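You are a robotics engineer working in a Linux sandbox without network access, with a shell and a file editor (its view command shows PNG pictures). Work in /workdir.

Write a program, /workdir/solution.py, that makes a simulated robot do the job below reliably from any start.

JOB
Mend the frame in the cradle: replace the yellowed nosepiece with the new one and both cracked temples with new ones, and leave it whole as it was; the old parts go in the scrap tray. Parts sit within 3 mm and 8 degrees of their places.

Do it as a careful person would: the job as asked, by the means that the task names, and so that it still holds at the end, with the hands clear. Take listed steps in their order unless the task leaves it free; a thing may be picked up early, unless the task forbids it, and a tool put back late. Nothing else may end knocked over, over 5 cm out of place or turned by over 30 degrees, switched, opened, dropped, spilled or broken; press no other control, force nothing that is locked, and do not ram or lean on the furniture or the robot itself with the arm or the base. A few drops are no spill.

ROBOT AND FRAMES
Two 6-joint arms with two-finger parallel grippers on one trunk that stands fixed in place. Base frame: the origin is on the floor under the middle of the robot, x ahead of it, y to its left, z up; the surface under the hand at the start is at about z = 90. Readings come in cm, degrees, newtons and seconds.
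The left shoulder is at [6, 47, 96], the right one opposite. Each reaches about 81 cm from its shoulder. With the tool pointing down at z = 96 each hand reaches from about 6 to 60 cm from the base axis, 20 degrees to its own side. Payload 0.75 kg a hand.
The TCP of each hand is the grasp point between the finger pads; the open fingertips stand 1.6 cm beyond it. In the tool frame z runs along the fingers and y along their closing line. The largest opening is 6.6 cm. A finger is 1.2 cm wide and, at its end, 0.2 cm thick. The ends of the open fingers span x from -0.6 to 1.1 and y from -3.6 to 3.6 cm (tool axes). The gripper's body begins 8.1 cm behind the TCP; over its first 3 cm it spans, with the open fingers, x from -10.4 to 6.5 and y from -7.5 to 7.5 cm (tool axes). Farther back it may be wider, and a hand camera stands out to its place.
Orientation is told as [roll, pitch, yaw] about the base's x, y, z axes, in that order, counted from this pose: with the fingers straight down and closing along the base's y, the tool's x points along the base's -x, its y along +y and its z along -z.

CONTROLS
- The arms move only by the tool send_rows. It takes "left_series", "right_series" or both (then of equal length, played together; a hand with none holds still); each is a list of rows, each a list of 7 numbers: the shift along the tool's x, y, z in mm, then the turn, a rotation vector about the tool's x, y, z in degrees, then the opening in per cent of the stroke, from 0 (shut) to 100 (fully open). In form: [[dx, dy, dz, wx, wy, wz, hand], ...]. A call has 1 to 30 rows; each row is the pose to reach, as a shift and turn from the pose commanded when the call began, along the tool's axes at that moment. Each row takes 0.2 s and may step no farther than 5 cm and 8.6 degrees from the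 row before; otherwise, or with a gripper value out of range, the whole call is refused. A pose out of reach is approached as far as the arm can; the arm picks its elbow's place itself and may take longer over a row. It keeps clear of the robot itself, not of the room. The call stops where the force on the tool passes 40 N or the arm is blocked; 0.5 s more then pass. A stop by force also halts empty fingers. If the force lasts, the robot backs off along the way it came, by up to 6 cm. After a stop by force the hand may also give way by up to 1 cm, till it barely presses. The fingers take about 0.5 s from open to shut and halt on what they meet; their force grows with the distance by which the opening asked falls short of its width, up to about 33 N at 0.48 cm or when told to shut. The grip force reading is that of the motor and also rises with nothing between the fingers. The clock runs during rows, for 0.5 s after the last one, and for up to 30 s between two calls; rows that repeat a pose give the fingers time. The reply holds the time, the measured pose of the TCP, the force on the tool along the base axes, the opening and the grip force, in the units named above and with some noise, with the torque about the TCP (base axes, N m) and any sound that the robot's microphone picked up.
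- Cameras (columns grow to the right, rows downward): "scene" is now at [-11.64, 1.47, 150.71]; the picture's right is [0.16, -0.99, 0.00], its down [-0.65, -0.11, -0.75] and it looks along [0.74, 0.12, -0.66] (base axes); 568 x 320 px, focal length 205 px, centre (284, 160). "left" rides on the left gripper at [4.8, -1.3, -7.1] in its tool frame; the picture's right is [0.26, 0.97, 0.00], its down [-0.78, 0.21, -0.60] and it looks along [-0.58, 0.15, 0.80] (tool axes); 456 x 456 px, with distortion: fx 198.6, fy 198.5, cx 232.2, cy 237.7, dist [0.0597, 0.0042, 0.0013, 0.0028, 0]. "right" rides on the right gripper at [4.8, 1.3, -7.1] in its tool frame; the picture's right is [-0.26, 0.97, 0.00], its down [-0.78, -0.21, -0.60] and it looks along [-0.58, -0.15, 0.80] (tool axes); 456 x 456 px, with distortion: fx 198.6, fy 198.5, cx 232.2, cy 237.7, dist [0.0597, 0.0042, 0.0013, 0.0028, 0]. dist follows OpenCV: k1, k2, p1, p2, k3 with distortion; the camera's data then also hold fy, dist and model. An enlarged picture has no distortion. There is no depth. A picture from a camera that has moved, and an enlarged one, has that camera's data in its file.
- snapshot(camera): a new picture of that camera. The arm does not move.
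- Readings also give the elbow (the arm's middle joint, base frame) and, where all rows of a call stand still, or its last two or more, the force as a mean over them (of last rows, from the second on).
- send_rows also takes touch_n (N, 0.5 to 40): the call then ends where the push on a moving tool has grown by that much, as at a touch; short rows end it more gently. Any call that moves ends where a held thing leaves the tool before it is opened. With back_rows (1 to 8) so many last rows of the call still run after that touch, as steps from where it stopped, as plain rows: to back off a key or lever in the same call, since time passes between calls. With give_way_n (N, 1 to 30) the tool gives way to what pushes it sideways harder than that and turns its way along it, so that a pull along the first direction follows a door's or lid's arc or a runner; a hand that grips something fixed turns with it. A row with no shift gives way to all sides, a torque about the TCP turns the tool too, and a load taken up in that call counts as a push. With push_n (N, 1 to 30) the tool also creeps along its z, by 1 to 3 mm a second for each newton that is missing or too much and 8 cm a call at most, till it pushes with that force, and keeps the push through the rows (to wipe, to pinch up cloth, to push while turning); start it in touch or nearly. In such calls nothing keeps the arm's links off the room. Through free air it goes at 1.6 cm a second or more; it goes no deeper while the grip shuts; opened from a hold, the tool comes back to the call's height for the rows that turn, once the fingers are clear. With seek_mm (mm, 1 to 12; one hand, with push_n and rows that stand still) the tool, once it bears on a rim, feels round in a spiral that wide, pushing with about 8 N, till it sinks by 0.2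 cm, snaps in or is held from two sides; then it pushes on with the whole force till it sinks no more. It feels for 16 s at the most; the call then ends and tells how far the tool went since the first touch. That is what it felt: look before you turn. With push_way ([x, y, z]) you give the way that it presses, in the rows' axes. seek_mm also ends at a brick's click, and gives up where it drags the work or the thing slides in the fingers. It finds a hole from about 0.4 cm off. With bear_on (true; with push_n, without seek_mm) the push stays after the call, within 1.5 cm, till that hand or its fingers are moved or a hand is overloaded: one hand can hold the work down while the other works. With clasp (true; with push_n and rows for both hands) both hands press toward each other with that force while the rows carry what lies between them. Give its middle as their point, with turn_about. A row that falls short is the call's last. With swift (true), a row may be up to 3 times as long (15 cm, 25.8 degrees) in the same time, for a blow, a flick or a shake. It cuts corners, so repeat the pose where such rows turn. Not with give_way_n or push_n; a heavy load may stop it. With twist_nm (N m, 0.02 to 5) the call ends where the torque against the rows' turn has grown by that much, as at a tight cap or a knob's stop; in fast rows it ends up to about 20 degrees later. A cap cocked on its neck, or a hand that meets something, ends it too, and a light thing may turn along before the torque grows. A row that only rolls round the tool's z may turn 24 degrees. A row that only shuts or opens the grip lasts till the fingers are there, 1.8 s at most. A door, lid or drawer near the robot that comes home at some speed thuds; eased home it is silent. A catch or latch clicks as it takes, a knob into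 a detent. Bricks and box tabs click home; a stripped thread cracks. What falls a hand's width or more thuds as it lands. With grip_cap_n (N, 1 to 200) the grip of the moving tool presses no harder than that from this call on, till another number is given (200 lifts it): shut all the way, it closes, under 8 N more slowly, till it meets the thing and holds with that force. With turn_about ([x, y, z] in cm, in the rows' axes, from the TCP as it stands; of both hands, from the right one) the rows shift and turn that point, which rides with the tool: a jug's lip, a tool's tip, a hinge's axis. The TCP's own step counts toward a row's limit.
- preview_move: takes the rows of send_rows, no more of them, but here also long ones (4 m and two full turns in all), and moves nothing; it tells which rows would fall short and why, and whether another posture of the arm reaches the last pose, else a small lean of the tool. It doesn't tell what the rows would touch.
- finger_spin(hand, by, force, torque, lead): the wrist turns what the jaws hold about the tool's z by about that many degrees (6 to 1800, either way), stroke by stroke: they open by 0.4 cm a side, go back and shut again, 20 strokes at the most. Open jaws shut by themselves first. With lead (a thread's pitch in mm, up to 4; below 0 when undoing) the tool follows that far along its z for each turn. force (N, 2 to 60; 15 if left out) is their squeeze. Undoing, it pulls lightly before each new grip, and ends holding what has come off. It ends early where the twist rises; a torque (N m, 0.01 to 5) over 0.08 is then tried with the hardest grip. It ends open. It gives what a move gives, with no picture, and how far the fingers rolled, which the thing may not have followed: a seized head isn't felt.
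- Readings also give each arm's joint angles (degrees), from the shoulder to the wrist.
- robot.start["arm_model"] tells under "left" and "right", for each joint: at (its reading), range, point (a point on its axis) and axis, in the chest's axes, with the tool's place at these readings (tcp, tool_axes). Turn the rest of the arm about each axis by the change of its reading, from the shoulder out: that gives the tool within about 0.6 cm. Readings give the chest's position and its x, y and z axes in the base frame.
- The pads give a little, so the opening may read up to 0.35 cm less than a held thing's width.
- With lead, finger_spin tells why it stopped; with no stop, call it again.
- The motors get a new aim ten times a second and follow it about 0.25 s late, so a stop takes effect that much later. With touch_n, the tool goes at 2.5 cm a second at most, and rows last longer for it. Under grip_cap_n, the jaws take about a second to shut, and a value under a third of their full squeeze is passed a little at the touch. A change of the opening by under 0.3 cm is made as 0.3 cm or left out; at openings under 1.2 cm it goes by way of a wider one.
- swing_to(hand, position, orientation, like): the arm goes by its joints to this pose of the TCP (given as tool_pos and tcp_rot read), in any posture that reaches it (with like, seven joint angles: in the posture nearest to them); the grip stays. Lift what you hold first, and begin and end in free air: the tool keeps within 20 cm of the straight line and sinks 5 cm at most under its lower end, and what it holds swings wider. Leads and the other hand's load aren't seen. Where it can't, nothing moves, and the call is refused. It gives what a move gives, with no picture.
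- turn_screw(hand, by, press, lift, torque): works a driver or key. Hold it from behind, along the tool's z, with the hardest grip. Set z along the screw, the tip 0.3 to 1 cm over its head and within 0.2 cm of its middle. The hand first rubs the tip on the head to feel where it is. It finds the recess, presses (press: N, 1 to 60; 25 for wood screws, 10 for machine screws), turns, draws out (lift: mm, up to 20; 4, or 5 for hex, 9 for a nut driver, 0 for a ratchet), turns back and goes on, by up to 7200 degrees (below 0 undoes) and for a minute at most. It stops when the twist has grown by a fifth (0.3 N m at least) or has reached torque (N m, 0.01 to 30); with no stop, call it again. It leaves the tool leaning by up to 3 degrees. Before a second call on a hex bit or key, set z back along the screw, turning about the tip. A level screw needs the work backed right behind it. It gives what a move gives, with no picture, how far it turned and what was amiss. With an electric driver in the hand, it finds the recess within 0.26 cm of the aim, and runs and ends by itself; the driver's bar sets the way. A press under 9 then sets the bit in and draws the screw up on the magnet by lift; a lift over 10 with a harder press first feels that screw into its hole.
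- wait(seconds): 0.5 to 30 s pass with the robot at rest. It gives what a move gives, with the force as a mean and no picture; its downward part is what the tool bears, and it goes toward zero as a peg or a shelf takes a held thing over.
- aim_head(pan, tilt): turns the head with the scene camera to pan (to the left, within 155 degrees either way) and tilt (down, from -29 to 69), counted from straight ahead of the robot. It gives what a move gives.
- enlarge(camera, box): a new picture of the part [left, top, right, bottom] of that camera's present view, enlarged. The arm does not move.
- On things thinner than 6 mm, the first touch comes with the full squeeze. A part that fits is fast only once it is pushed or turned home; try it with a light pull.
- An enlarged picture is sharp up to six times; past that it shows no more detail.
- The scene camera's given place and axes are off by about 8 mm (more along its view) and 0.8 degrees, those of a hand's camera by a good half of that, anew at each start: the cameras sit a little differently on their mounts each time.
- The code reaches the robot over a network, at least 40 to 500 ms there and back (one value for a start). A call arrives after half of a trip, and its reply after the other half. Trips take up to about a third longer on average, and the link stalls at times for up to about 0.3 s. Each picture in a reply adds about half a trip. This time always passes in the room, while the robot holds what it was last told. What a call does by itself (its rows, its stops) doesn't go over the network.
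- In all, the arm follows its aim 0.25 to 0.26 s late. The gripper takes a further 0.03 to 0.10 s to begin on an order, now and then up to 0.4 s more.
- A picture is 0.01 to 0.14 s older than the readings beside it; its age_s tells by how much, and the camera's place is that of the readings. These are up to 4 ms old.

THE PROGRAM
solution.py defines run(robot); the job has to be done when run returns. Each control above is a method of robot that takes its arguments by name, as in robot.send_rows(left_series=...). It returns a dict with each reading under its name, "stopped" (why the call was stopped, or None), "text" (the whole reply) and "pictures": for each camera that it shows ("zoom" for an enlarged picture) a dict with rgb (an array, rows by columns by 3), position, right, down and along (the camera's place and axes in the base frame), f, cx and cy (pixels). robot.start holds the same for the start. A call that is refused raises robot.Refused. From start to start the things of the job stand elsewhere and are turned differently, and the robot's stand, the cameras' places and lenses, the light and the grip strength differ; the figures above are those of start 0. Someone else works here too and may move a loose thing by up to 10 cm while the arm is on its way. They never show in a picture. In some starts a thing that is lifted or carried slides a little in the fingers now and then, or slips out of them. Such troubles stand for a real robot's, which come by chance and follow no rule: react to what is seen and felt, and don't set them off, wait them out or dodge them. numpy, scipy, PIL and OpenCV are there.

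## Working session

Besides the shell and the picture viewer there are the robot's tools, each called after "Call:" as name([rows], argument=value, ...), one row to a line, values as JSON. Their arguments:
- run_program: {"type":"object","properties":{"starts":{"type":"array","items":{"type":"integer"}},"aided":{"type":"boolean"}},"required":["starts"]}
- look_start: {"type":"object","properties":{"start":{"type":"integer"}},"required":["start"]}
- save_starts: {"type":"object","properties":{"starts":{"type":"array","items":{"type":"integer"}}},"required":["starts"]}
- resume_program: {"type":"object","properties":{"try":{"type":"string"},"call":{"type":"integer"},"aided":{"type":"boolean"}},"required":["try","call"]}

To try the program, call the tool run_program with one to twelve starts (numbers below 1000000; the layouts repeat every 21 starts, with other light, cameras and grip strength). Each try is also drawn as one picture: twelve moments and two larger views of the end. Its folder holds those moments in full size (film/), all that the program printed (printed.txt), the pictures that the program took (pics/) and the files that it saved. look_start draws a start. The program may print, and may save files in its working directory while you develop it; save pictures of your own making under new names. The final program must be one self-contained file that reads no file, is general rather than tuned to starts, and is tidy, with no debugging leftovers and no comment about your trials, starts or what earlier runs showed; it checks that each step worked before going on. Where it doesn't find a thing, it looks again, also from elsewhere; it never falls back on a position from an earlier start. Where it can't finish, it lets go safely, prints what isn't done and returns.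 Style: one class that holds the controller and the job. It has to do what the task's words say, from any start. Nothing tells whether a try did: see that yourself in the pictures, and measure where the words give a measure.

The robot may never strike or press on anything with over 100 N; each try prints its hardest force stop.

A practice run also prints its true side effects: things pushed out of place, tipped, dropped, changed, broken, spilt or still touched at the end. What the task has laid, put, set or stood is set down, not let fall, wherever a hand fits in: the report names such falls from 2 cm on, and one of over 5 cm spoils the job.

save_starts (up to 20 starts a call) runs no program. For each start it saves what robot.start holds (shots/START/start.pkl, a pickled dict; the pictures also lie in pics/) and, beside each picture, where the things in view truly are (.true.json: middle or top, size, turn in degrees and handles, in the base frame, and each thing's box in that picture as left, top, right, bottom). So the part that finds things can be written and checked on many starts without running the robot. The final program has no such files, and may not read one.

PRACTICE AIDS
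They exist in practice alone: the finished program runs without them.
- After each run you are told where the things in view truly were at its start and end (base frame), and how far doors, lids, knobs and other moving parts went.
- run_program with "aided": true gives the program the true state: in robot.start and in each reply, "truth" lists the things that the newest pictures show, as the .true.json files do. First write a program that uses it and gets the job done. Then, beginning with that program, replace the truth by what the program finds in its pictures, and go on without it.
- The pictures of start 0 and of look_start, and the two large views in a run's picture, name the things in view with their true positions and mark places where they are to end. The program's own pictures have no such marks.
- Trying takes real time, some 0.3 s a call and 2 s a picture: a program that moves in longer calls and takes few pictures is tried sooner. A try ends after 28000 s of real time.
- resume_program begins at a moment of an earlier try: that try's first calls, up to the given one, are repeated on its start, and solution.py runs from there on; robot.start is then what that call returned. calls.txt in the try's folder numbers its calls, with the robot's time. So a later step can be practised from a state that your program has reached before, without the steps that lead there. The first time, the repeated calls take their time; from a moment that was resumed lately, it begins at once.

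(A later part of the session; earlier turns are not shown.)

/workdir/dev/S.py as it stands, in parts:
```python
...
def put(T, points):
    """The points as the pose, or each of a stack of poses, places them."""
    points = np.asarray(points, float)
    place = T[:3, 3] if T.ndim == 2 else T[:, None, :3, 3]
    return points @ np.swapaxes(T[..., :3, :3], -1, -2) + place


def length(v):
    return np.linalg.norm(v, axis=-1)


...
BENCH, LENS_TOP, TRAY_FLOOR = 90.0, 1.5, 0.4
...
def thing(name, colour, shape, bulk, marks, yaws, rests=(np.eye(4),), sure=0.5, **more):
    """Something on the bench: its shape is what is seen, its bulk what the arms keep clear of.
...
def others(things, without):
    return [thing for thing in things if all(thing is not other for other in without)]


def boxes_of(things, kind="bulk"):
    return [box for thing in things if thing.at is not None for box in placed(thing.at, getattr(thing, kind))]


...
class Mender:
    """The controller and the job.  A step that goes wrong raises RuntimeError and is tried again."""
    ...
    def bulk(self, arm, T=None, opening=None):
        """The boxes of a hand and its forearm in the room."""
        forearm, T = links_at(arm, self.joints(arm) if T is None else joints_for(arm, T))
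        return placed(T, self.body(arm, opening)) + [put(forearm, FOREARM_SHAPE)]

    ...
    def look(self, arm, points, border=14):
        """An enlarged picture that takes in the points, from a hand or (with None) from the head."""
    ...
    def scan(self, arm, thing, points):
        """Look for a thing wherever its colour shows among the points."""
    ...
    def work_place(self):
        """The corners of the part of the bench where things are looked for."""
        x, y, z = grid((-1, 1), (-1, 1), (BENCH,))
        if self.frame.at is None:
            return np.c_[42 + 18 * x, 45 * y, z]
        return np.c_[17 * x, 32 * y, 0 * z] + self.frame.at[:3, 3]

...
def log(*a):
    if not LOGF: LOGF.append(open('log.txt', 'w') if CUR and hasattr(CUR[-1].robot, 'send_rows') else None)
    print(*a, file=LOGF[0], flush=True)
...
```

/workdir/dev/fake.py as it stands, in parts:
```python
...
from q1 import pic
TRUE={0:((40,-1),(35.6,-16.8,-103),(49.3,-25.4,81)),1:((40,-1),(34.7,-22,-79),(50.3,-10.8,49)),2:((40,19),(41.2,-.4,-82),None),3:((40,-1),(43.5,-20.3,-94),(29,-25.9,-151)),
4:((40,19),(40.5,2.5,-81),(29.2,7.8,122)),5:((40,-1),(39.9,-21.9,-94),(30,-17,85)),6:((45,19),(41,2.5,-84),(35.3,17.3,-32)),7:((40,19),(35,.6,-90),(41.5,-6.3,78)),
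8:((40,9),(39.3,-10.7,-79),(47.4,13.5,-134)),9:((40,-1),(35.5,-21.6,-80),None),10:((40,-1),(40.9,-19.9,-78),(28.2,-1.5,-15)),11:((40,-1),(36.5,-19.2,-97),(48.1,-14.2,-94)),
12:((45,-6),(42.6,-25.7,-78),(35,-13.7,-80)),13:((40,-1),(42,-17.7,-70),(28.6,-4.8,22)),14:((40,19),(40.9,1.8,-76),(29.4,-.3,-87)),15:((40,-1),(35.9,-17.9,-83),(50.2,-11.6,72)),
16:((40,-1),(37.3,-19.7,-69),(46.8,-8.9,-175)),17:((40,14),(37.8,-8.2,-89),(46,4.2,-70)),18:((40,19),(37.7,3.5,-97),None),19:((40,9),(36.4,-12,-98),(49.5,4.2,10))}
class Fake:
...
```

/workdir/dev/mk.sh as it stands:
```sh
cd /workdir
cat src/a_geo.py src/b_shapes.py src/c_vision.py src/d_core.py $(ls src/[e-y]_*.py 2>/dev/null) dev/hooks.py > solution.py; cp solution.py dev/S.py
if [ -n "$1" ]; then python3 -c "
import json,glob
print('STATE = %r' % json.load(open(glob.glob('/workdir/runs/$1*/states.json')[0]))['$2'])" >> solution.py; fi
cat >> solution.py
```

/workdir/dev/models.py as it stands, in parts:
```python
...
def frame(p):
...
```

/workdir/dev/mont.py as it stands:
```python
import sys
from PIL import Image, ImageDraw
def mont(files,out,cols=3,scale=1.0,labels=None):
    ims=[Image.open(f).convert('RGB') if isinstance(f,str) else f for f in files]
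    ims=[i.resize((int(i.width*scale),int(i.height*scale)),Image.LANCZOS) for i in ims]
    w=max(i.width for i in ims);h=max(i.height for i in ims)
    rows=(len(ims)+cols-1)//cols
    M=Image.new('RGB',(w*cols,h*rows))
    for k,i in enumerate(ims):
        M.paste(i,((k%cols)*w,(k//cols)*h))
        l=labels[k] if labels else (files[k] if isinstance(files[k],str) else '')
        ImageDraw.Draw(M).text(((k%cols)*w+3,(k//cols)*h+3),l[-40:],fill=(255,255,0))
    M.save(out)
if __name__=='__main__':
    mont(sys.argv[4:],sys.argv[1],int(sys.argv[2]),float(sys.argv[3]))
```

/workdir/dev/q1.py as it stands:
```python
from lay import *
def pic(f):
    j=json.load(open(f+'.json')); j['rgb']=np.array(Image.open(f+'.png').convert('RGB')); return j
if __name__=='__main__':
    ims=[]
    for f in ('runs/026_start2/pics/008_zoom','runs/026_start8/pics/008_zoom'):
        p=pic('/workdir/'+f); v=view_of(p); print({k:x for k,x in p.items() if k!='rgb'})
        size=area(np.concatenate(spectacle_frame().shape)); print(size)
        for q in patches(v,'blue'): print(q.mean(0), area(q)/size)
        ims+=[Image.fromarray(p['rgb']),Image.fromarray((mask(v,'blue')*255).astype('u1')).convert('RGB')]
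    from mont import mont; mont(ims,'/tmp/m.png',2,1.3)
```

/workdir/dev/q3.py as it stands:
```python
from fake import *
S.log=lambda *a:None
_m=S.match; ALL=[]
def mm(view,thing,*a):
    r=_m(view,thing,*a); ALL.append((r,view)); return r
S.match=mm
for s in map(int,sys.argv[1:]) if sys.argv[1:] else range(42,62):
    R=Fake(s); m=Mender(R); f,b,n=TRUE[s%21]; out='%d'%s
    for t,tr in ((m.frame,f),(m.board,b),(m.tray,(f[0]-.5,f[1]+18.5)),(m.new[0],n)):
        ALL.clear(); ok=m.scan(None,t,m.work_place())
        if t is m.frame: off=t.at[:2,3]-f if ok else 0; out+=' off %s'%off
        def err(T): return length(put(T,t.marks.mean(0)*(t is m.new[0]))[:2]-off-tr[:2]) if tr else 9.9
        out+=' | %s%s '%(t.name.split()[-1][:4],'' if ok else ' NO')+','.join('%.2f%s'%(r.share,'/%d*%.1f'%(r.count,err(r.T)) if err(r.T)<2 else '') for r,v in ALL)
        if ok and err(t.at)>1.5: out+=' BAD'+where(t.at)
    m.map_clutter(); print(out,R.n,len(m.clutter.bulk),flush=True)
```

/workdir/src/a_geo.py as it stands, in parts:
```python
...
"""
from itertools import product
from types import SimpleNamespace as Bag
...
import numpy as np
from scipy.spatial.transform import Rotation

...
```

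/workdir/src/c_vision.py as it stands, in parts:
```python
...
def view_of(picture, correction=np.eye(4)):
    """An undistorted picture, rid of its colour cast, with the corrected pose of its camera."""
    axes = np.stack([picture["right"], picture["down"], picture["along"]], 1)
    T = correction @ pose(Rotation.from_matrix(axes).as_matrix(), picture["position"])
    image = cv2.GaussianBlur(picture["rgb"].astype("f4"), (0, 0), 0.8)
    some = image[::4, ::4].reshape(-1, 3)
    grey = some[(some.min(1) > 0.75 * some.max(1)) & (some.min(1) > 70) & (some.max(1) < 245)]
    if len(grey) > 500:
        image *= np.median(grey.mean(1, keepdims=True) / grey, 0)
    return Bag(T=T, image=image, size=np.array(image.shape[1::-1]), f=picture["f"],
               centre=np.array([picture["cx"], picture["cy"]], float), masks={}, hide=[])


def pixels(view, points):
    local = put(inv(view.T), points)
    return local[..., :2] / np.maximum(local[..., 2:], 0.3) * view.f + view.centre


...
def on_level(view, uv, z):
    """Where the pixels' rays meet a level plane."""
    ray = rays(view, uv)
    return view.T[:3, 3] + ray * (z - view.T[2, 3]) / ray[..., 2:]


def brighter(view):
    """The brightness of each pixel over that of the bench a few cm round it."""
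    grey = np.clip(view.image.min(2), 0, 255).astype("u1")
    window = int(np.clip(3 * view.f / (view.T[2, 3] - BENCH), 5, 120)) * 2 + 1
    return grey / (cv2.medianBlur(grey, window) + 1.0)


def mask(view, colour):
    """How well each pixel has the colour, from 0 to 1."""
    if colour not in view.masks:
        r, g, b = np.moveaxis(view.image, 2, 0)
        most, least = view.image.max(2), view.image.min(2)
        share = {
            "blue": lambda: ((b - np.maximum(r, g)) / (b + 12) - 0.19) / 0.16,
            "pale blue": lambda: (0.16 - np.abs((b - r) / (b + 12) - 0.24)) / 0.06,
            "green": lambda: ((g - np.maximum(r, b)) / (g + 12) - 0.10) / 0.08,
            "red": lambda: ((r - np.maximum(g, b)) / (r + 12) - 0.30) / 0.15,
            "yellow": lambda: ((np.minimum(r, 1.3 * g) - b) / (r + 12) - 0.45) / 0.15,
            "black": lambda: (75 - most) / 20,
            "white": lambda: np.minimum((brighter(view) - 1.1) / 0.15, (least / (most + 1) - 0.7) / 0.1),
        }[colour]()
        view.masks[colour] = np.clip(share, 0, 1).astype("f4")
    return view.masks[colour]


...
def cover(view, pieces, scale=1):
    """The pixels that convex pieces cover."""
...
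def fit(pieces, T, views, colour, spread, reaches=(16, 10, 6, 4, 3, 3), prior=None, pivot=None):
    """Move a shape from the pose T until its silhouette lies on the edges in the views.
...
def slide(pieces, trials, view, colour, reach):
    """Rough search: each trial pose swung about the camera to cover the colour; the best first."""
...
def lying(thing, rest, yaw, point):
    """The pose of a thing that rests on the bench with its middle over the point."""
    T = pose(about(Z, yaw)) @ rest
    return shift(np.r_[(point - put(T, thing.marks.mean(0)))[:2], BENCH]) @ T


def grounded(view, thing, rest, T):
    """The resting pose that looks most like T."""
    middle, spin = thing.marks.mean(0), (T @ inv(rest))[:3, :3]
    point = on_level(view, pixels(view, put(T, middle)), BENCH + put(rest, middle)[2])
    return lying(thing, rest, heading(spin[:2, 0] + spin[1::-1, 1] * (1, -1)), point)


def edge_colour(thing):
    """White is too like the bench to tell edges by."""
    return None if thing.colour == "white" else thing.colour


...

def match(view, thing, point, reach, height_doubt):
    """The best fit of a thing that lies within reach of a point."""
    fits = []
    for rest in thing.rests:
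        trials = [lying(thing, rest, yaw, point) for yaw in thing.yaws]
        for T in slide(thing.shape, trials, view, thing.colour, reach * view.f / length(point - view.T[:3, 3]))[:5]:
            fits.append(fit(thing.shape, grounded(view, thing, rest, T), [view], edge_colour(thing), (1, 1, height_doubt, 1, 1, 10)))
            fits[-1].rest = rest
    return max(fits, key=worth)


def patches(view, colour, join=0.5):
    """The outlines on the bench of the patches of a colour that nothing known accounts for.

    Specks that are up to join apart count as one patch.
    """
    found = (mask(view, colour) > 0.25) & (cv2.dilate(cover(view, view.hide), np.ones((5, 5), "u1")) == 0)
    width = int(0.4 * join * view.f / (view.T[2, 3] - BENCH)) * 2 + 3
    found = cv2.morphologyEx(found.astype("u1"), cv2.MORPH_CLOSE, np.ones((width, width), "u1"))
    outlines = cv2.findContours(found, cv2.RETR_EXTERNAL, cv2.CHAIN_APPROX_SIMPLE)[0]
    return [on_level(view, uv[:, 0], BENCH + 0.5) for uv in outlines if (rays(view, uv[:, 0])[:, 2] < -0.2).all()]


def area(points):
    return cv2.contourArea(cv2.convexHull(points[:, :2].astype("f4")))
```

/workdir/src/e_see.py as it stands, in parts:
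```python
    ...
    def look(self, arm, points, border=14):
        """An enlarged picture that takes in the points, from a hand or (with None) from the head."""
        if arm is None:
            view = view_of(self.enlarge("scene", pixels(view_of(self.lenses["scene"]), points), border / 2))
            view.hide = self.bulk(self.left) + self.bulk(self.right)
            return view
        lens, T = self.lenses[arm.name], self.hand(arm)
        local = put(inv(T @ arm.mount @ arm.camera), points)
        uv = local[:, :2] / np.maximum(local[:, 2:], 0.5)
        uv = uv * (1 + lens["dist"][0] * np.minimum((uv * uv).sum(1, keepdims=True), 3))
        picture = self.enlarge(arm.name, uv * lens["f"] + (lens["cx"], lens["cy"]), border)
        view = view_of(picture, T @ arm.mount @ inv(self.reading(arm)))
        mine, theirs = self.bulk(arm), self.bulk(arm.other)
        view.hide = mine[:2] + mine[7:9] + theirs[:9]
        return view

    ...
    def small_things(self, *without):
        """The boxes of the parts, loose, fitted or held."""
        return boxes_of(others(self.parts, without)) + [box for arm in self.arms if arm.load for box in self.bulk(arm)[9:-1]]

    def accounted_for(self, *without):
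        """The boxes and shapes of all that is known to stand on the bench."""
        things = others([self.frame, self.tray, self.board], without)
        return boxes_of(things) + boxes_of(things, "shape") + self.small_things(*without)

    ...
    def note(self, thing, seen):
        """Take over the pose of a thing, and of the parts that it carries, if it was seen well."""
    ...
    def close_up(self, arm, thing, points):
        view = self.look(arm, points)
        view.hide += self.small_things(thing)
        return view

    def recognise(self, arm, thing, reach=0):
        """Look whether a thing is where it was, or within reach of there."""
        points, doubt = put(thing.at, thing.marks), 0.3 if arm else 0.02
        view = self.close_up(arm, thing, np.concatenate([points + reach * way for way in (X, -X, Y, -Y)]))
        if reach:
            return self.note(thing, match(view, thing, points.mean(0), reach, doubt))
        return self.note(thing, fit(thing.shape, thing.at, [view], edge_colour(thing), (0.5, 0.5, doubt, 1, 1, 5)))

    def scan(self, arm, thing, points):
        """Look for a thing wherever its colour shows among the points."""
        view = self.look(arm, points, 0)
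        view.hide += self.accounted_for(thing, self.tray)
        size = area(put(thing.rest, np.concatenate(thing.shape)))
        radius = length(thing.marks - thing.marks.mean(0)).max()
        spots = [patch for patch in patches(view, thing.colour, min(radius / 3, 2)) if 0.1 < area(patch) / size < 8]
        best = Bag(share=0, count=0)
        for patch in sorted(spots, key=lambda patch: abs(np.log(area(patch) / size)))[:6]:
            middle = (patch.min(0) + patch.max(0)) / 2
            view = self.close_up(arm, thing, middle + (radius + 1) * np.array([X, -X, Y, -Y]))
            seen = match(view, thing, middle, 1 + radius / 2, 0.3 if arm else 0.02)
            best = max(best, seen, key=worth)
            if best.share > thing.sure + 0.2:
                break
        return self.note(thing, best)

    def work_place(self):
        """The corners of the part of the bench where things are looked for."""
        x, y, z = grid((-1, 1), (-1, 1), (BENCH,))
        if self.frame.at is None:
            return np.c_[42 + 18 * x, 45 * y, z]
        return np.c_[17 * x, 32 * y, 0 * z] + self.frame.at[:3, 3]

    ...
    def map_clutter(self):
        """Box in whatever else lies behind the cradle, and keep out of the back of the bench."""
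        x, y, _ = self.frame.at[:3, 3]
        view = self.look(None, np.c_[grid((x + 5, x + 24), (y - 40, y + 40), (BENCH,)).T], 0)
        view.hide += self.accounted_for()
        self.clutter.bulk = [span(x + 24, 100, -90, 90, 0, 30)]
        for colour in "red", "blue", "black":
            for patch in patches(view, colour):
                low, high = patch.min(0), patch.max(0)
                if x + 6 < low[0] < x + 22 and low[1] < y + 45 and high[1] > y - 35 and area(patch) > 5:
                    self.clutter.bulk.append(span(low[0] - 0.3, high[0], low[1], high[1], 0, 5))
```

View /tmp/m.png

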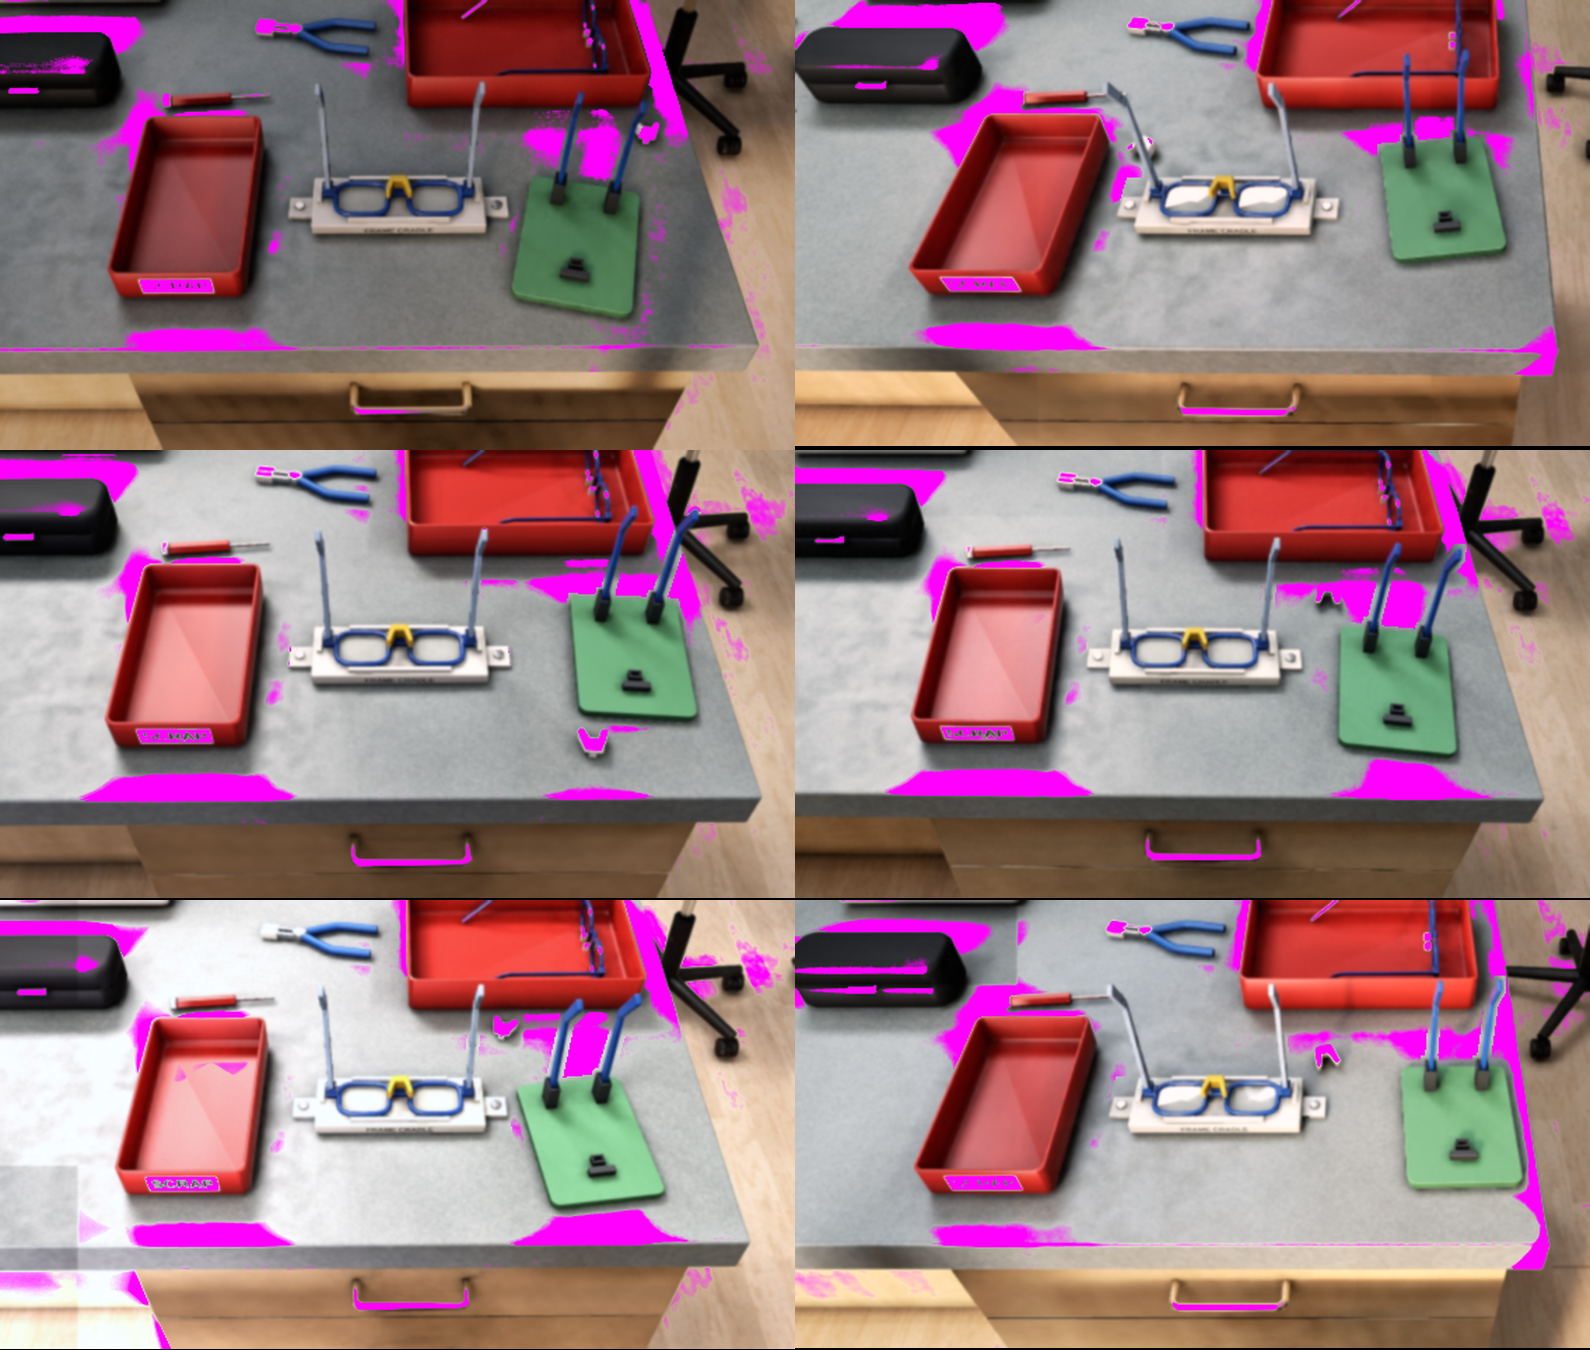

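```bash
cd /workdir/dev; sed -i 's/(41.2,-.4,-82),None)/(41.2,-.4,-82),(46.6,27.6,0))/; s/(35.5,-21.6,-80),None)/(35.5,-21.6,-80),(47.8,-2.7,50))/; s/(37.7,3.5,-97),None)/(37.7,3.5,-97),(35.1,-7.8,-107))/' fake.py; cat > q4.py <<'E'
from fake import *
from mont import mont
S.log=lambda *a:None
ims=[]
for s in range(42,62):
    R=Fake(s); m=Mender(R); m.scan(None,m.frame,m.work_place()); f,b,n=TRUE[s%21]
    p=np.r_[n[:2],90.5]+m.frame.at[:3,3]-(*f,90)
    v=m.look(None,p[None]); u=pixels(v,p).astype(int)
    ims.append(Image.fromarray(m.pic['rgb']).crop((u[0]-70,u[1]-55,u[0]+70,u[1]+55)))
mont(ims,'/tmp/m.png',5,2,[str(s) for s in range(42,62)])
E
python3 q4.py
```

```text
(no output)
```

View /tmp/m.png

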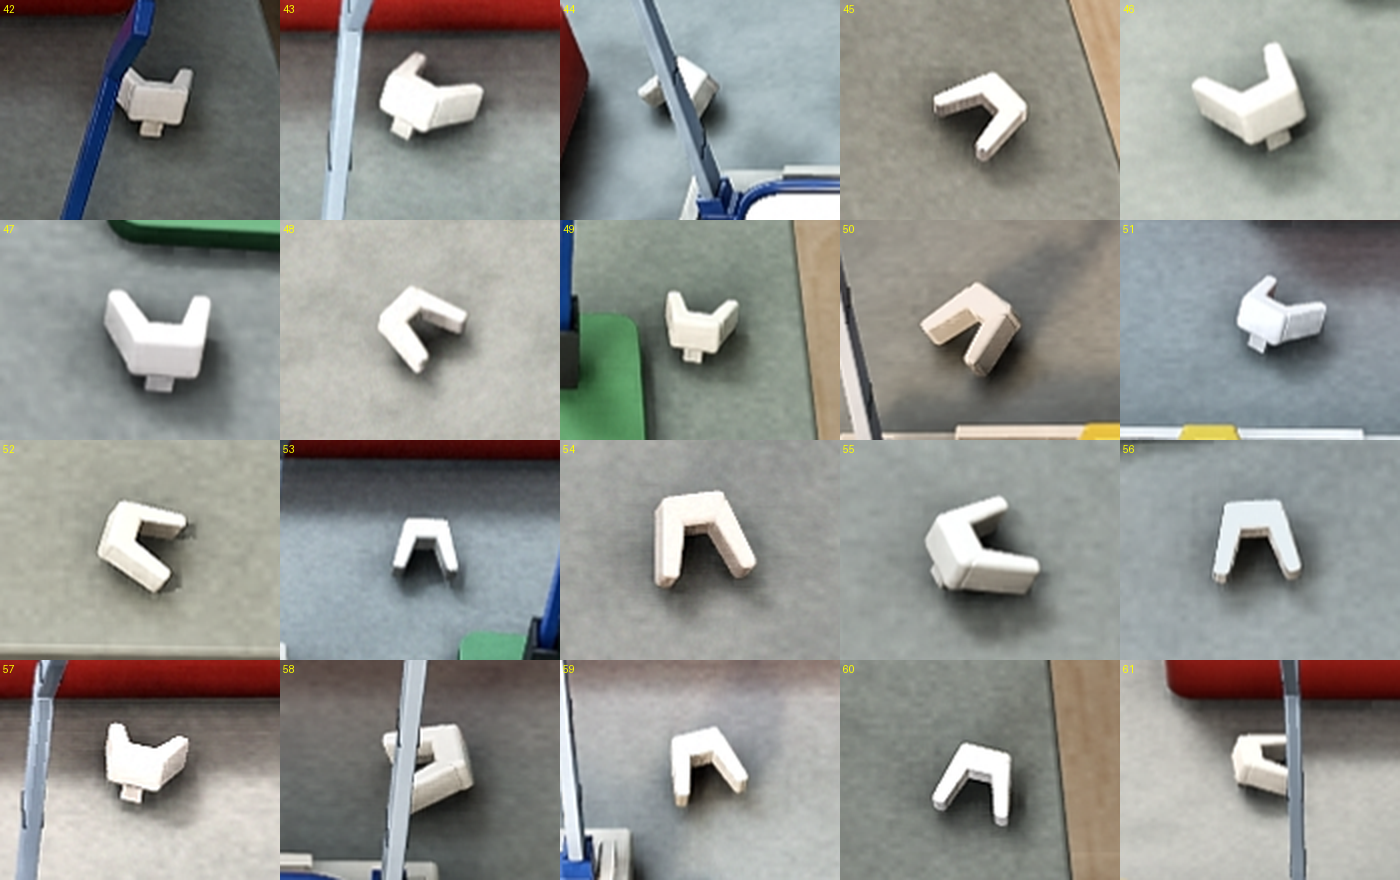

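```bash
cd /workdir; python3 - <<'E'
p='src/c_vision.py'; s=open(p).read()
old=s[s.index('def brighter('):s.index('def mask(')]
new='''def brighter(view):
    """The brightness of each pixel over that of the bench round it; only small things stand out."""
    grey = np.clip(view.image.min(2), 0, 255).astype("u1")
    radius = int(np.clip(view.f / (view.T[2, 3] - BENCH), 3, 60))
    opened = cv2.morphologyEx(grey, cv2.MORPH_OPEN, np.ones((2 * radius + 1,) * 2, "u1"))
    return grey / (np.maximum(opened, cv2.medianBlur(grey, 4 * radius + 1)) + 1.0)


'''
s=s.replace(old,new)
s=s.replace('np.minimum((brighter(view) - 1.1) / 0.15, (least / (most + 1) - 0.7) / 0.1)','np.minimum((brighter(view) - 1.07) / 0.15, (least / (most + 1) - 0.65) / 0.1)')
old=s[s.index('def match('):s.index('def patches(')]
new='''def refit(view, thing, rest, T, spread):
    """Fit a resting thing.  The head tells its distance badly, so there it is set back on the bench."""
    seen = fit(thing.shape, T, [view], edge_colour(thing), (spread, spread, 1 if view.from_head else 0.3, 1, 1, 10 * spread))
    seen.rest, seen.T = rest, grounded(view, thing, rest, seen.T) if view.from_head else seen.T
    return seen


def match(view, thing, point, reach):
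    """The best fit of a thing that lies within reach of a point."""
    reach = reach * view.f / length(point - view.T[:3, 3])
    return max((refit(view, thing, rest, grounded(view, thing, rest, T), 1) for rest in thing.rests
                for T in slide(thing.shape, [lying(thing, rest, yaw, point) for yaw in thing.yaws],
                               view, thing.colour, reach)[:5]), key=worth)


'''
s=s.replace(old,new)
s=s.replace('masks={}, hide=[])','masks={}, hide=[], from_head=False)')
open(p,'w').write(s)
p='src/e_see.py'; s=open(p).read()
s=s.replace('''            view.hide = self.bulk(self.left) + self.bulk(self.right)
''','''            view.hide, view.from_head = self.bulk(self.left) + self.bulk(self.right), True
''')
s=s.replace('''        things = others([self.frame, self.tray, self.board], without)
        return boxes_of(things) + boxes_of(things, "shape") + self.small_things(*without)''','''        things = others([self.frame, self.tray, self.board], without)
        return boxes_of(things) + boxes_of(others(things, [self.tray]), "shape") + self.small_things(*without)''')
s=s.replace('"""The boxes and shapes of all that is known to stand on the bench."""','"""The boxes and shapes of all that is known to stand on the bench, but for the tray\'s floor."""')
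old=s[s.index('    def recognise('):s.index('    def work_place(')]
new='''    def recognise(self, arm, thing, reach=0):
        """Look whether a thing is where it was, or within reach of there."""
        points = put(thing.at, thing.marks)
        view = self.close_up(arm, thing, np.concatenate([points + reach * way for way in (X, -X, Y, -Y)]))
        return self.note(thing, match(view, thing, points.mean(0), reach) if reach
                         else refit(view, thing, thing.rest, thing.at, 0.5))

    def scan(self, arm, thing, points):
        """Look for a thing wherever its colour shows between the points."""
        view = self.look(arm, points, 0)
        view.hide += self.accounted_for(thing)
        size = area(put(thing.rest, np.concatenate(thing.shape)))
        radius = length(thing.marks - thing.marks.mean(0)).max()
        spots = [(abs(np.log(area(patch) / size + 1e-3)), (patch.min(0) + patch.max(0)) / 2)
                 for patch in patches(view, thing.colour, min(radius / 3, 2))]
        spots = [(odd, middle) for odd, middle in spots
                 if odd < 2.3 and (np.abs(np.clip(middle, points.min(0), points.max(0)) - middle)[:2] < 1).all()]
        best = Bag(share=0, count=0)
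        for _, middle in sorted(spots, key=lambda spot: spot[0])[:6]:
            view = self.close_up(arm, thing, middle + (radius + 1) * np.array([X, -X, Y, -Y]))
            best = max(best, match(view, thing, middle, 1 + radius / 2), key=worth)
            if best.share > thing.sure + 0.15:
                break
        return self.note(thing, best)

'''
s=s.replace(old,new)
s=s.replace("        view.hide += self.accounted_for()\n","        view.hide += self.accounted_for() + boxes_of([self.tray], \"shape\")\n")
s=s.replace("return np.c_[17 * x, 32 * y, 0 * z] + self.frame.at[:3, 3]","return np.c_[16 * x - 2, 31 * y, 0 * z] + self.frame.at[:3, 3]")
open(p,'w').write(s)
E
bash dev/mk.sh </dev/null; cd dev; time python3 q3.py
```

```text
42 off [ 0.71 -0.32] | fram 0.67/226*0.0 | boar 0.92/159*0.2 | tray 0.92/185*0.2 | nose 0.48,0.48,0.56,0.46,0.52,0.46 BAD(53.47 14.30 90.52 | yaw -117 lean 20) 14 12
43 off [1.15 0.83] | fram 0.78/284*0.0 | boar 0.84/152*0.3 | tray 0.91/189*0.3 | nose 0.59,0.90/46*0.5 10 6
44 off [0.9  1.15] | fram 0.70/201*0.0 | boar 0.93/137*0.3 | tray 0.89/179*0.4 | nose 0.62,0.59,0.69,0.76 BAD(50.03 3.00 90.52 | yaw 123 lean 20) 12 6
45 off [0.75 0.19] | fram 0.69/200*0.0 | boar 0.93/137*0.1 | tray 0.94/179*0.0 | nose 1.00/52*0.4 9 7
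46 off [-0.66  0.49] | fram 0.14,0.73/265*0.0 | boar 0.95/163*0.1 | tray 0.77/160*0.2 | nose 0.59,0.97/56*0.4 11 8
47 off [ 2.22 -0.01] | fram 0.75/279*0.0 | boar 0.90/162*0.6 | tray 0.93/193*0.4 | nose 0.43,0.58,0.93/53*0.4 11 10
48 off [-0.81  0.15] | fram 0.74/211*0.0 | boar 0.88/136*0.3 | tray 0.83/164*0.2 | nose 0.88/43*0.2 9 7
49 off [-0.06 -0.8 ] | fram 0.70/212*0.0 | boar 0.88/142*0.1 | tray 0.70/139*0.2 | nose 0.95/38*0.3 9 10
50 off [-0.22  0.16] | fram 0.74/270*0.0 | boar 0.91/160*0.3 | tray 0.89/181*0.2 | nose 0.98/55*0.4 9 8
51 off [ 0.73 -0.13] | fram 0.73/238*0.0 | boar 0.78/136*0.3 | tray 0.94/186*0.2 | nose 0.95/41*0.9 9 8
52 off [-0.62 -0.23] | fram 0.82/244*0.0 | boar 0.93/152*0.5 | tray 0.92/176*0.4 | nose 0.96/53*0.2 9 6
53 off [ 1.38 -0.76] | fram 0.71/205*0.0 | boar 0.94/146*0.3 | tray 0.92/174*0.3 | nose 0.57,0.61,0.53,0.49,0.65 BAD(40.78 -9.99 90.52 | yaw 82 lean 20) 13 9
54 off [-1.93  0.03] | fram 0.76/273*0.0 | boar 0.88/156*0.4 | tray 0.83/163*0.5 | nose 0.89/57*0.1 9 11
55 off [1.19 0.36] | fram 0.72/269*0.0 | boar 0.93/168*0.2 | tray 0.93/188*0.2 | nose 0.95/58*0.1 9 9
56 off [0.26 0.07] | fram 0.81/262*0.0 | boar 0.91/153*0.2 | tray 0.82/165*0.2 | nose 0.96/53*0.2 9 7
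57 off [1.02 0.23] | fram 0.77/268*0.0 | boar 0.94/163*0.1 | tray 0.90/179*0.1 | nose 0.52,1.00/42*0.4 10 7
58 off [0.49 0.79] | fram 0.64/237*0.0 | boar 0.80/145*0.5 | tray 0.88/183*0.6 | nose 0.93/38*0.1 9 10
59 off [ 0.97 -0.03] | fram 0.74/237*0.0 | boar 0.91/154*0.0 | tray 0.73/147*0.1 | nose 0.53,0.35,0.63,0.52,0.96/47*0.3 13 8
60 off [1.3  1.26] | fram 0.75/235*0.0 | boar 0.93/154*0.2 | tray 0.89/181*0.3 | nose 0.54/28*0.6,0.46,0.94/46*1.0 11 9
61 off [1.44 0.52] | fram 0.69/197*0.0 | boar 0.96/152*0.4 | tray 0.90/178*0.4 | nose 0.58,0.93/25*0.3 10 7
real	0m35.686s
user	0m39.717s
sys	0m1.693s
```

```bash
cd /workdir/dev; cat > q4.py <<'E'
from fake import *
from mont import mont
S.log=lambda *a:None
ims=[]
for s in (42,44,53,59):
    R=Fake(s); m=Mender(R)
    for t in (m.frame,m.board,m.tray): m.scan(None,t,m.work_place())
    v=m.look(None,m.work_place(),0); v.hide+=m.accounted_for(m.new[0])
    im=np.clip(v.image,0,255).astype('u1'); k=mask(v,'white')*(1-cv2.dilate(cover(v,v.hide),np.ones((5,5),'u1')))
    im=(im*(1-k[...,None])+k[...,None]*(255,0,255)).astype('u1'); ims.append(Image.fromarray(im))
mont(ims,'/tmp/m.png',2,1.4)
E
python3 q4.py
```

```text
(no output)
```

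View /tmp/m.png

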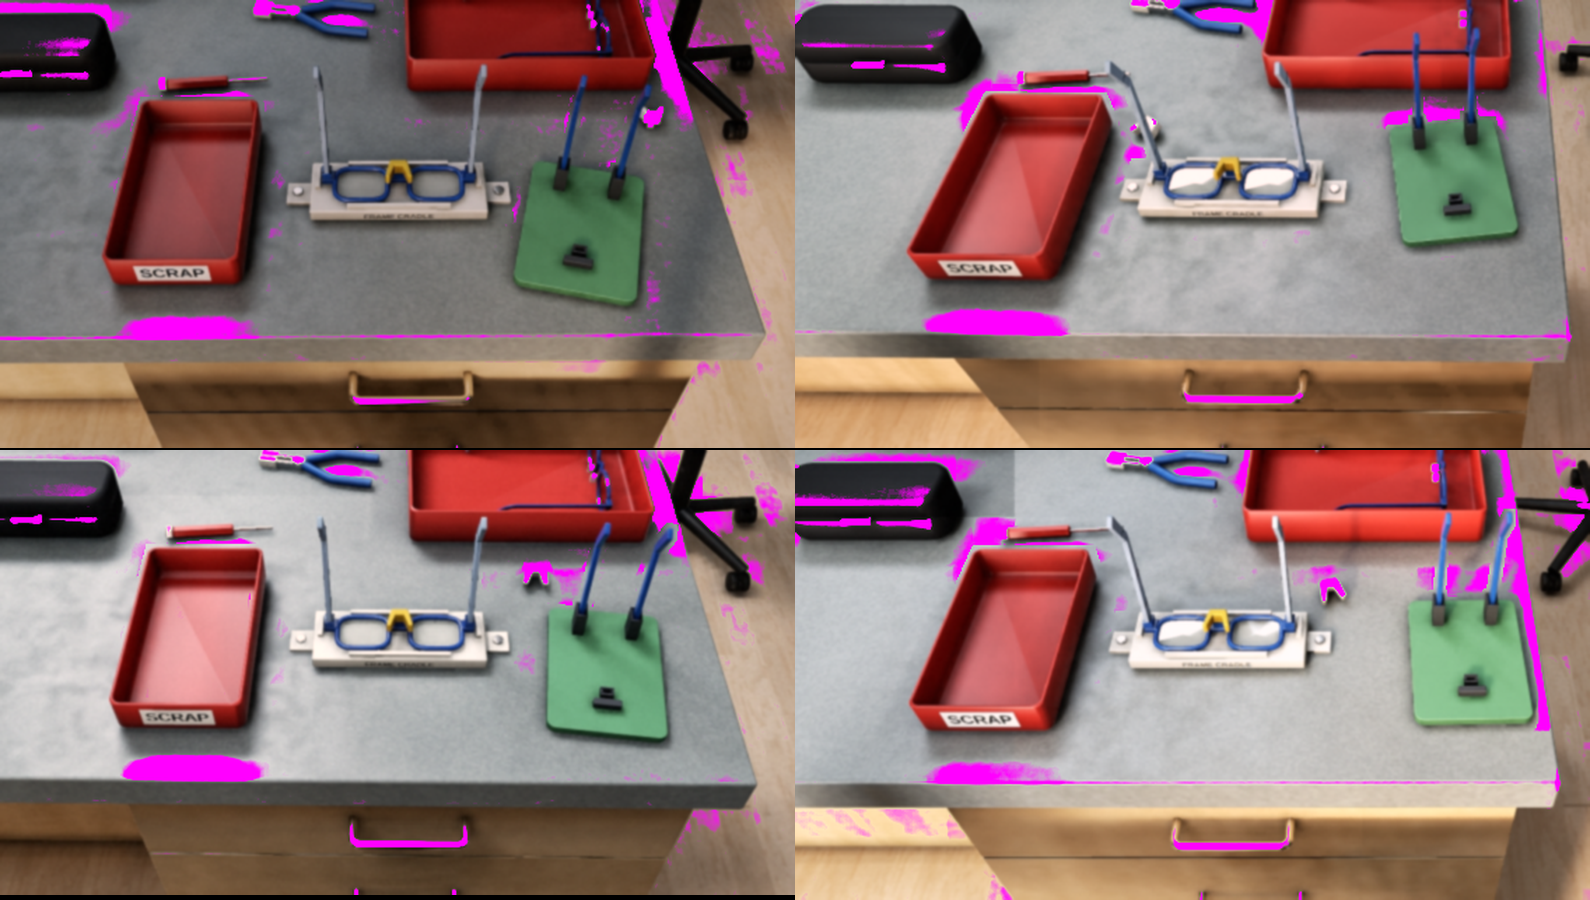

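```bash
cd /workdir; python3 - <<'E'
p='src/c_vision.py'; s=open(p).read()
old=s[s.index('def brighter('):s.index('def mask(')]
new='''def brighter(view):
    """The brightness of each pixel over that of the unshaded bench round it; only small things stand out."""
    grey = view.image.min(2)
    cm = int(np.clip(view.f / (view.T[2, 3] - BENCH), 3, 60))
    opened = cv2.morphologyEx(grey, cv2.MORPH_OPEN, np.ones((2 * cm + 1, 2 * cm + 1), "u1"))
    bench = percentile_filter(cv2.resize(opened, view.size // cm, interpolation=cv2.INTER_AREA), 75, 9)
    return grey / (np.maximum(opened, cv2.resize(bench, view.size)) + 1)


'''
s=s.replace(old,new); open(p,'w').write(s)
p='src/a_geo.py'; s=open(p).read()
s=s.replace("from scipy.spatial","from scipy.ndimage import percentile_filter\nfrom scipy.spatial"); open(p,'w').write(s)
E
bash dev/mk.sh </dev/null; cd dev; time python3 q3.py | cut -d'|' -f1,5; python3 q4.py
```

```text
42 off [ 0.71 -0.32] | nose 0.94/32*0.7 9 12
43 off [1.15 0.83] | nose 0.90/46*0.5 9 6
44 off [0.9  1.15] | nose 0.62,0.64,0.53,0.48,0.57,0.58 BAD(40.23 27.06 90.52 
45 off [0.75 0.19] | nose 0.48,0.54,1.00/52*0.4 11 7
46 off [-0.66  0.49] | nose 0.97/56*0.4 10 8
47 off [ 2.22 -0.01] | nose 0.95/52*0.4 9 10
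48 off [-0.81  0.15] | nose 0.62,0.88/42*0.2 10 7
49 off [-0.06 -0.8 ] | nose 0.95/38*0.3 9 10
50 off [-0.22  0.16] | nose 0.37,0.57,0.57,0.46,0.61,0.71 BAD(45.59 15.24 90.52 
51 off [ 0.73 -0.13] | nose 0.95/41*0.9 9 8
52 off [-0.62 -0.23] | nose 0.96/53*0.2 9 6
53 off [ 1.38 -0.76] | nose 0.71 BAD(40.68 -9.81 90.52 
54 off [-1.93  0.03] | nose 0.89/57*0.1 9 11
55 off [1.19 0.36] | nose 0.95/58*0.1 9 9
56 off [0.26 0.07] | nose 0.96/53*0.2 9 7
57 off [1.02 0.23] | nose 1.00/42*0.4 9 7
58 off [0.49 0.79] | nose 0.93/38*0.1 9 10
59 off [ 0.97 -0.03] | nose 0.57,0.33,0.30,0.41,0.63,0.48 BAD(24.03 -13.74 90.52 
60 off [1.3  1.26] | nose 0.63,0.65,0.94/46*1.0 11 9
61 off [1.44 0.52] | nose 0.81/22*0.2 9 7
real	0m33.042s
user	0m37.045s
sys	0m1.448s
```

View /tmp/m.png

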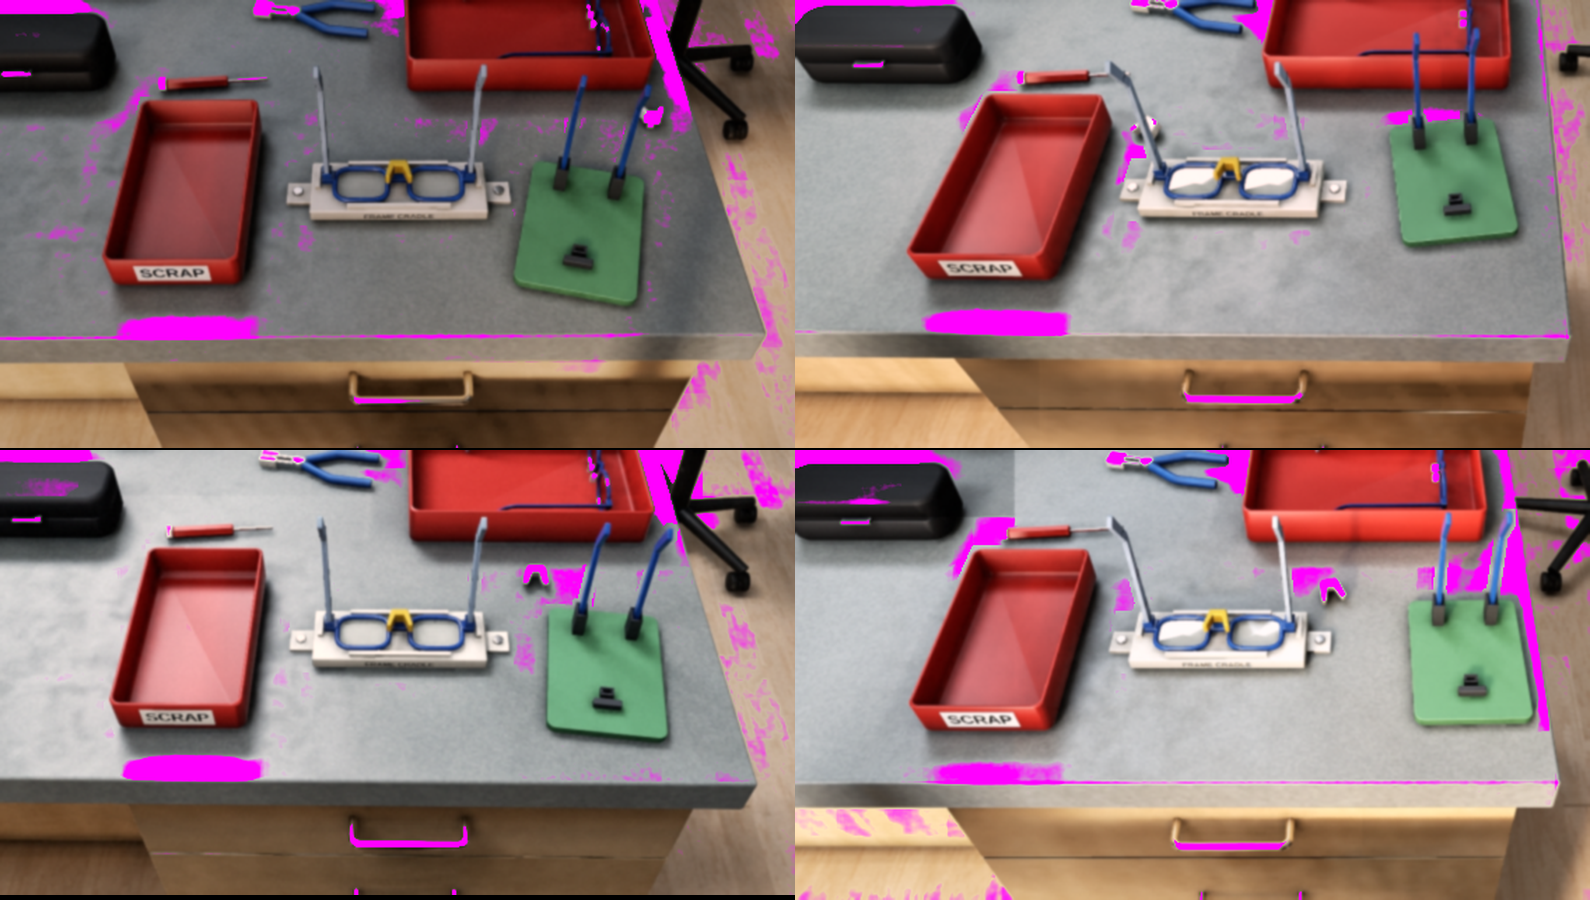

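```bash
cd /workdir; python3 - <<'E'
p='src/c_vision.py'; s=open(p).read()
s=s.replace("percentile_filter(cv2.resize(opened, view.size // cm, interpolation=cv2.INTER_AREA), 75, 9)","percentile_filter(cv2.resize(grey, 2 * view.size // cm, interpolation=cv2.INTER_AREA), 80, 15)")
old=s[s.index('def patches('):]
new='''def unexplained(view, colour):
    """The mask of a colour without what the things known account for."""
    return mask(view, colour) * (1 - cv2.dilate(cover(view, view.hide), np.ones((5, 5), "u1")))


def blobs(view, colour, radius, region):
    """The points of a region of the bench round which most of a colour shows, the likeliest first."""
    width = 0.4 * radius * view.f / length(region.mean(0) - view.T[:3, 3])
    found = unexplained(view, colour) * cover(view, [region])
    mass = cv2.GaussianBlur(found, (0, 0), width) - 0.7 * cv2.GaussianBlur(found, (0, 0), 2 * width)
    while mass.max() > 0.004:
        uv = cv2.minMaxLoc(mass)[3]
        cv2.circle(mass, uv, int(3 * width), 0, -1)
        yield on_level(view, uv, BENCH + 1)


def patches(view, colour):
    """The outlines, at the bench's level, of the sizeable patches of a colour."""
    found = cv2.morphologyEx((unexplained(view, colour) > 0.5).astype("u1"), cv2.MORPH_CLOSE, np.ones((7, 7), "u1"))
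    outlines = [on_level(view, uv[:, 0], BENCH + 0.5)
                for uv in cv2.findContours(found, cv2.RETR_EXTERNAL, cv2.CHAIN_APPROX_SIMPLE)[0]]
    return [points for points in outlines if cv2.contourArea(cv2.convexHull(points[:, :2].astype("f4"))) > 5]

'''
s=s.replace(old,new); open(p,'w').write(s)
p='src/e_see.py'; s=open(p).read()
old=s[s.index("        size = area(put(thing.rest"):s.index("            view = self.close_up(arm, thing, middle +")]
s=s.replace(old,'''        radius = length(thing.marks - thing.marks.mean(0)).max()
        best = Bag(share=0, count=0)
        for middle in islice(blobs(view, thing.colour, radius, points), 5):
''')
s=s.replace(" and area(patch) > 5:",":")
open(p,'w').write(s)
p='src/a_geo.py'; s=open(p).read()
s=s.replace("import product","import islice, product"); open(p,'w').write(s)
E
bash dev/mk.sh </dev/null; cd dev; time python3 q3.py ; python3 q4.py
```

```text
42 off [ 0.69 -0.32] | fram 0.69/231*0.0 | boar 0.94/160*0.2 | tray 0.94/182*0.2 | nose 0.94/33*0.8 9 13
43 off [1.13 0.83] | fram 0.08,0.77/286*0.0 | boar 0.84/150*0.3 | tray 0.94/189*0.3 | nose 0.90/46*0.5 10 6
44 off [0.89 1.15] | fram 0.23,0.71/202*0.0 | boar 0.93/137*0.3 | tray 0.89/174*0.4 | nose 0.49,0.52,0.66,0.66,0.52 BAD(25.81 36.73 90.52 | yaw -119 lean 20) 14 6
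45 off [0.75 0.19] | fram 0.70/202*0.0 | boar 0.93/137*0.1 | tray 0.94/179*0.0 | nose 0.98/52*0.4 9 6
46 off [-0.65  0.5 ] | fram 0.14,0.72/267*0.0 | boar 0.94/160*0.1 | tray 0.75/151*0.2 | nose 0.47,0.44,0.57,0.96/55*0.4 13 8
47 off [ 2.23 -0.01] | fram 0.75/277*0.0 | boar 0.90/161*0.6 | tray 0.92/148*0.4 | nose 0.54,0.93/54*0.4 10 8
48 off [-0.82  0.14] | fram 0.11,0.77/219*0.0 | boar 0.87/135*0.3 | tray 0.85/163*0.2 | nose 0.88/42*0.2 10 7
49 off [-0.06 -0.8 ] | fram 0.09,0.69/209*0.0 | boar 0.89/144*0.1 | tray 0.71/138*0.3 | nose 0.95/39*0.3 10 10
50 off [-0.21  0.16] | fram 0.18,0.73/266*0.0 | boar 0.92/158*0.3 | tray 0.89/176*0.2 | nose 0.59,0.98/53*0.4 11 8
51 off [ 0.73 -0.13] | fram 0.12,0.73/237*0.0 | boar 0.79/135*0.3 | tray 0.94/179*0.3 | nose 0.95/41*0.9 10 8
52 off [-0.61 -0.23] | fram 0.17,0.81/246*0.0 | boar 0.93/152*0.5 | tray 0.91/168*0.4 | nose 0.98/53*0.2 10 6
53 off [ 1.38 -0.76] | fram 0.10,0.73/207*0.0 | boar 0.94/144*0.3 | tray 0.97/139*0.3 | nose 0.35,0.37,0.37,0.93/39*0.3 13 8
54 off [-1.95  0.03] | fram 0.14,0.75/266*0.0 | boar 0.88/153*0.4 | tray 0.87/169*0.5 | nose 0.54,0.53,0.33,0.89/57*0.1 13 10
55 off [1.19 0.36] | fram 0.16,0.72/271*0.0 | boar 0.93/168*0.3 | tray 0.92/182*0.2 | nose 0.52,0.41,0.53,0.95/57*0.1 13 8
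56 off [0.26 0.07] | fram 0.18,0.81/262*0.0 | boar 0.91/150*0.3 | tray 0.83/163*0.2 | nose 0.96/53*0.2 10 7
57 off [1.02 0.23] | fram 0.12,0.78/263*0.0 | boar 0.94/160*0.1 | tray 0.93/136*0.1 | nose 1.00/42*0.4 10 7
58 off [0.48 0.79] | fram 0.08,0.66/244*0.0 | boar 0.76/137*0.5 | tray 0.89/178*0.6 | nose 0.93/38*0.1 10 8
59 off [ 0.95 -0.03] | fram 0.73/231*0.0 | boar 0.92/152*0.1 | tray 0.71/137*0.1 | nose 0.66 BAD(53.42 -14.16 90.52 | yaw -76 lean 20) 9 8
60 off [1.3  1.26] | fram 0.10,0.75/237*0.0 | boar 0.93/154*0.2 | tray 0.84/164*0.3 | nose 0.92/47*0.9 10 8
61 off [1.46 0.52] | fram 0.11,0.69/198*0.0 | boar 0.96/152*0.4 | tray 0.87/139*0.4 | nose 0.40,0.44,0.42,0.76/22*0.2 13 7
real	0m41.638s
user	0m45.787s
sys	0m1.634s
```

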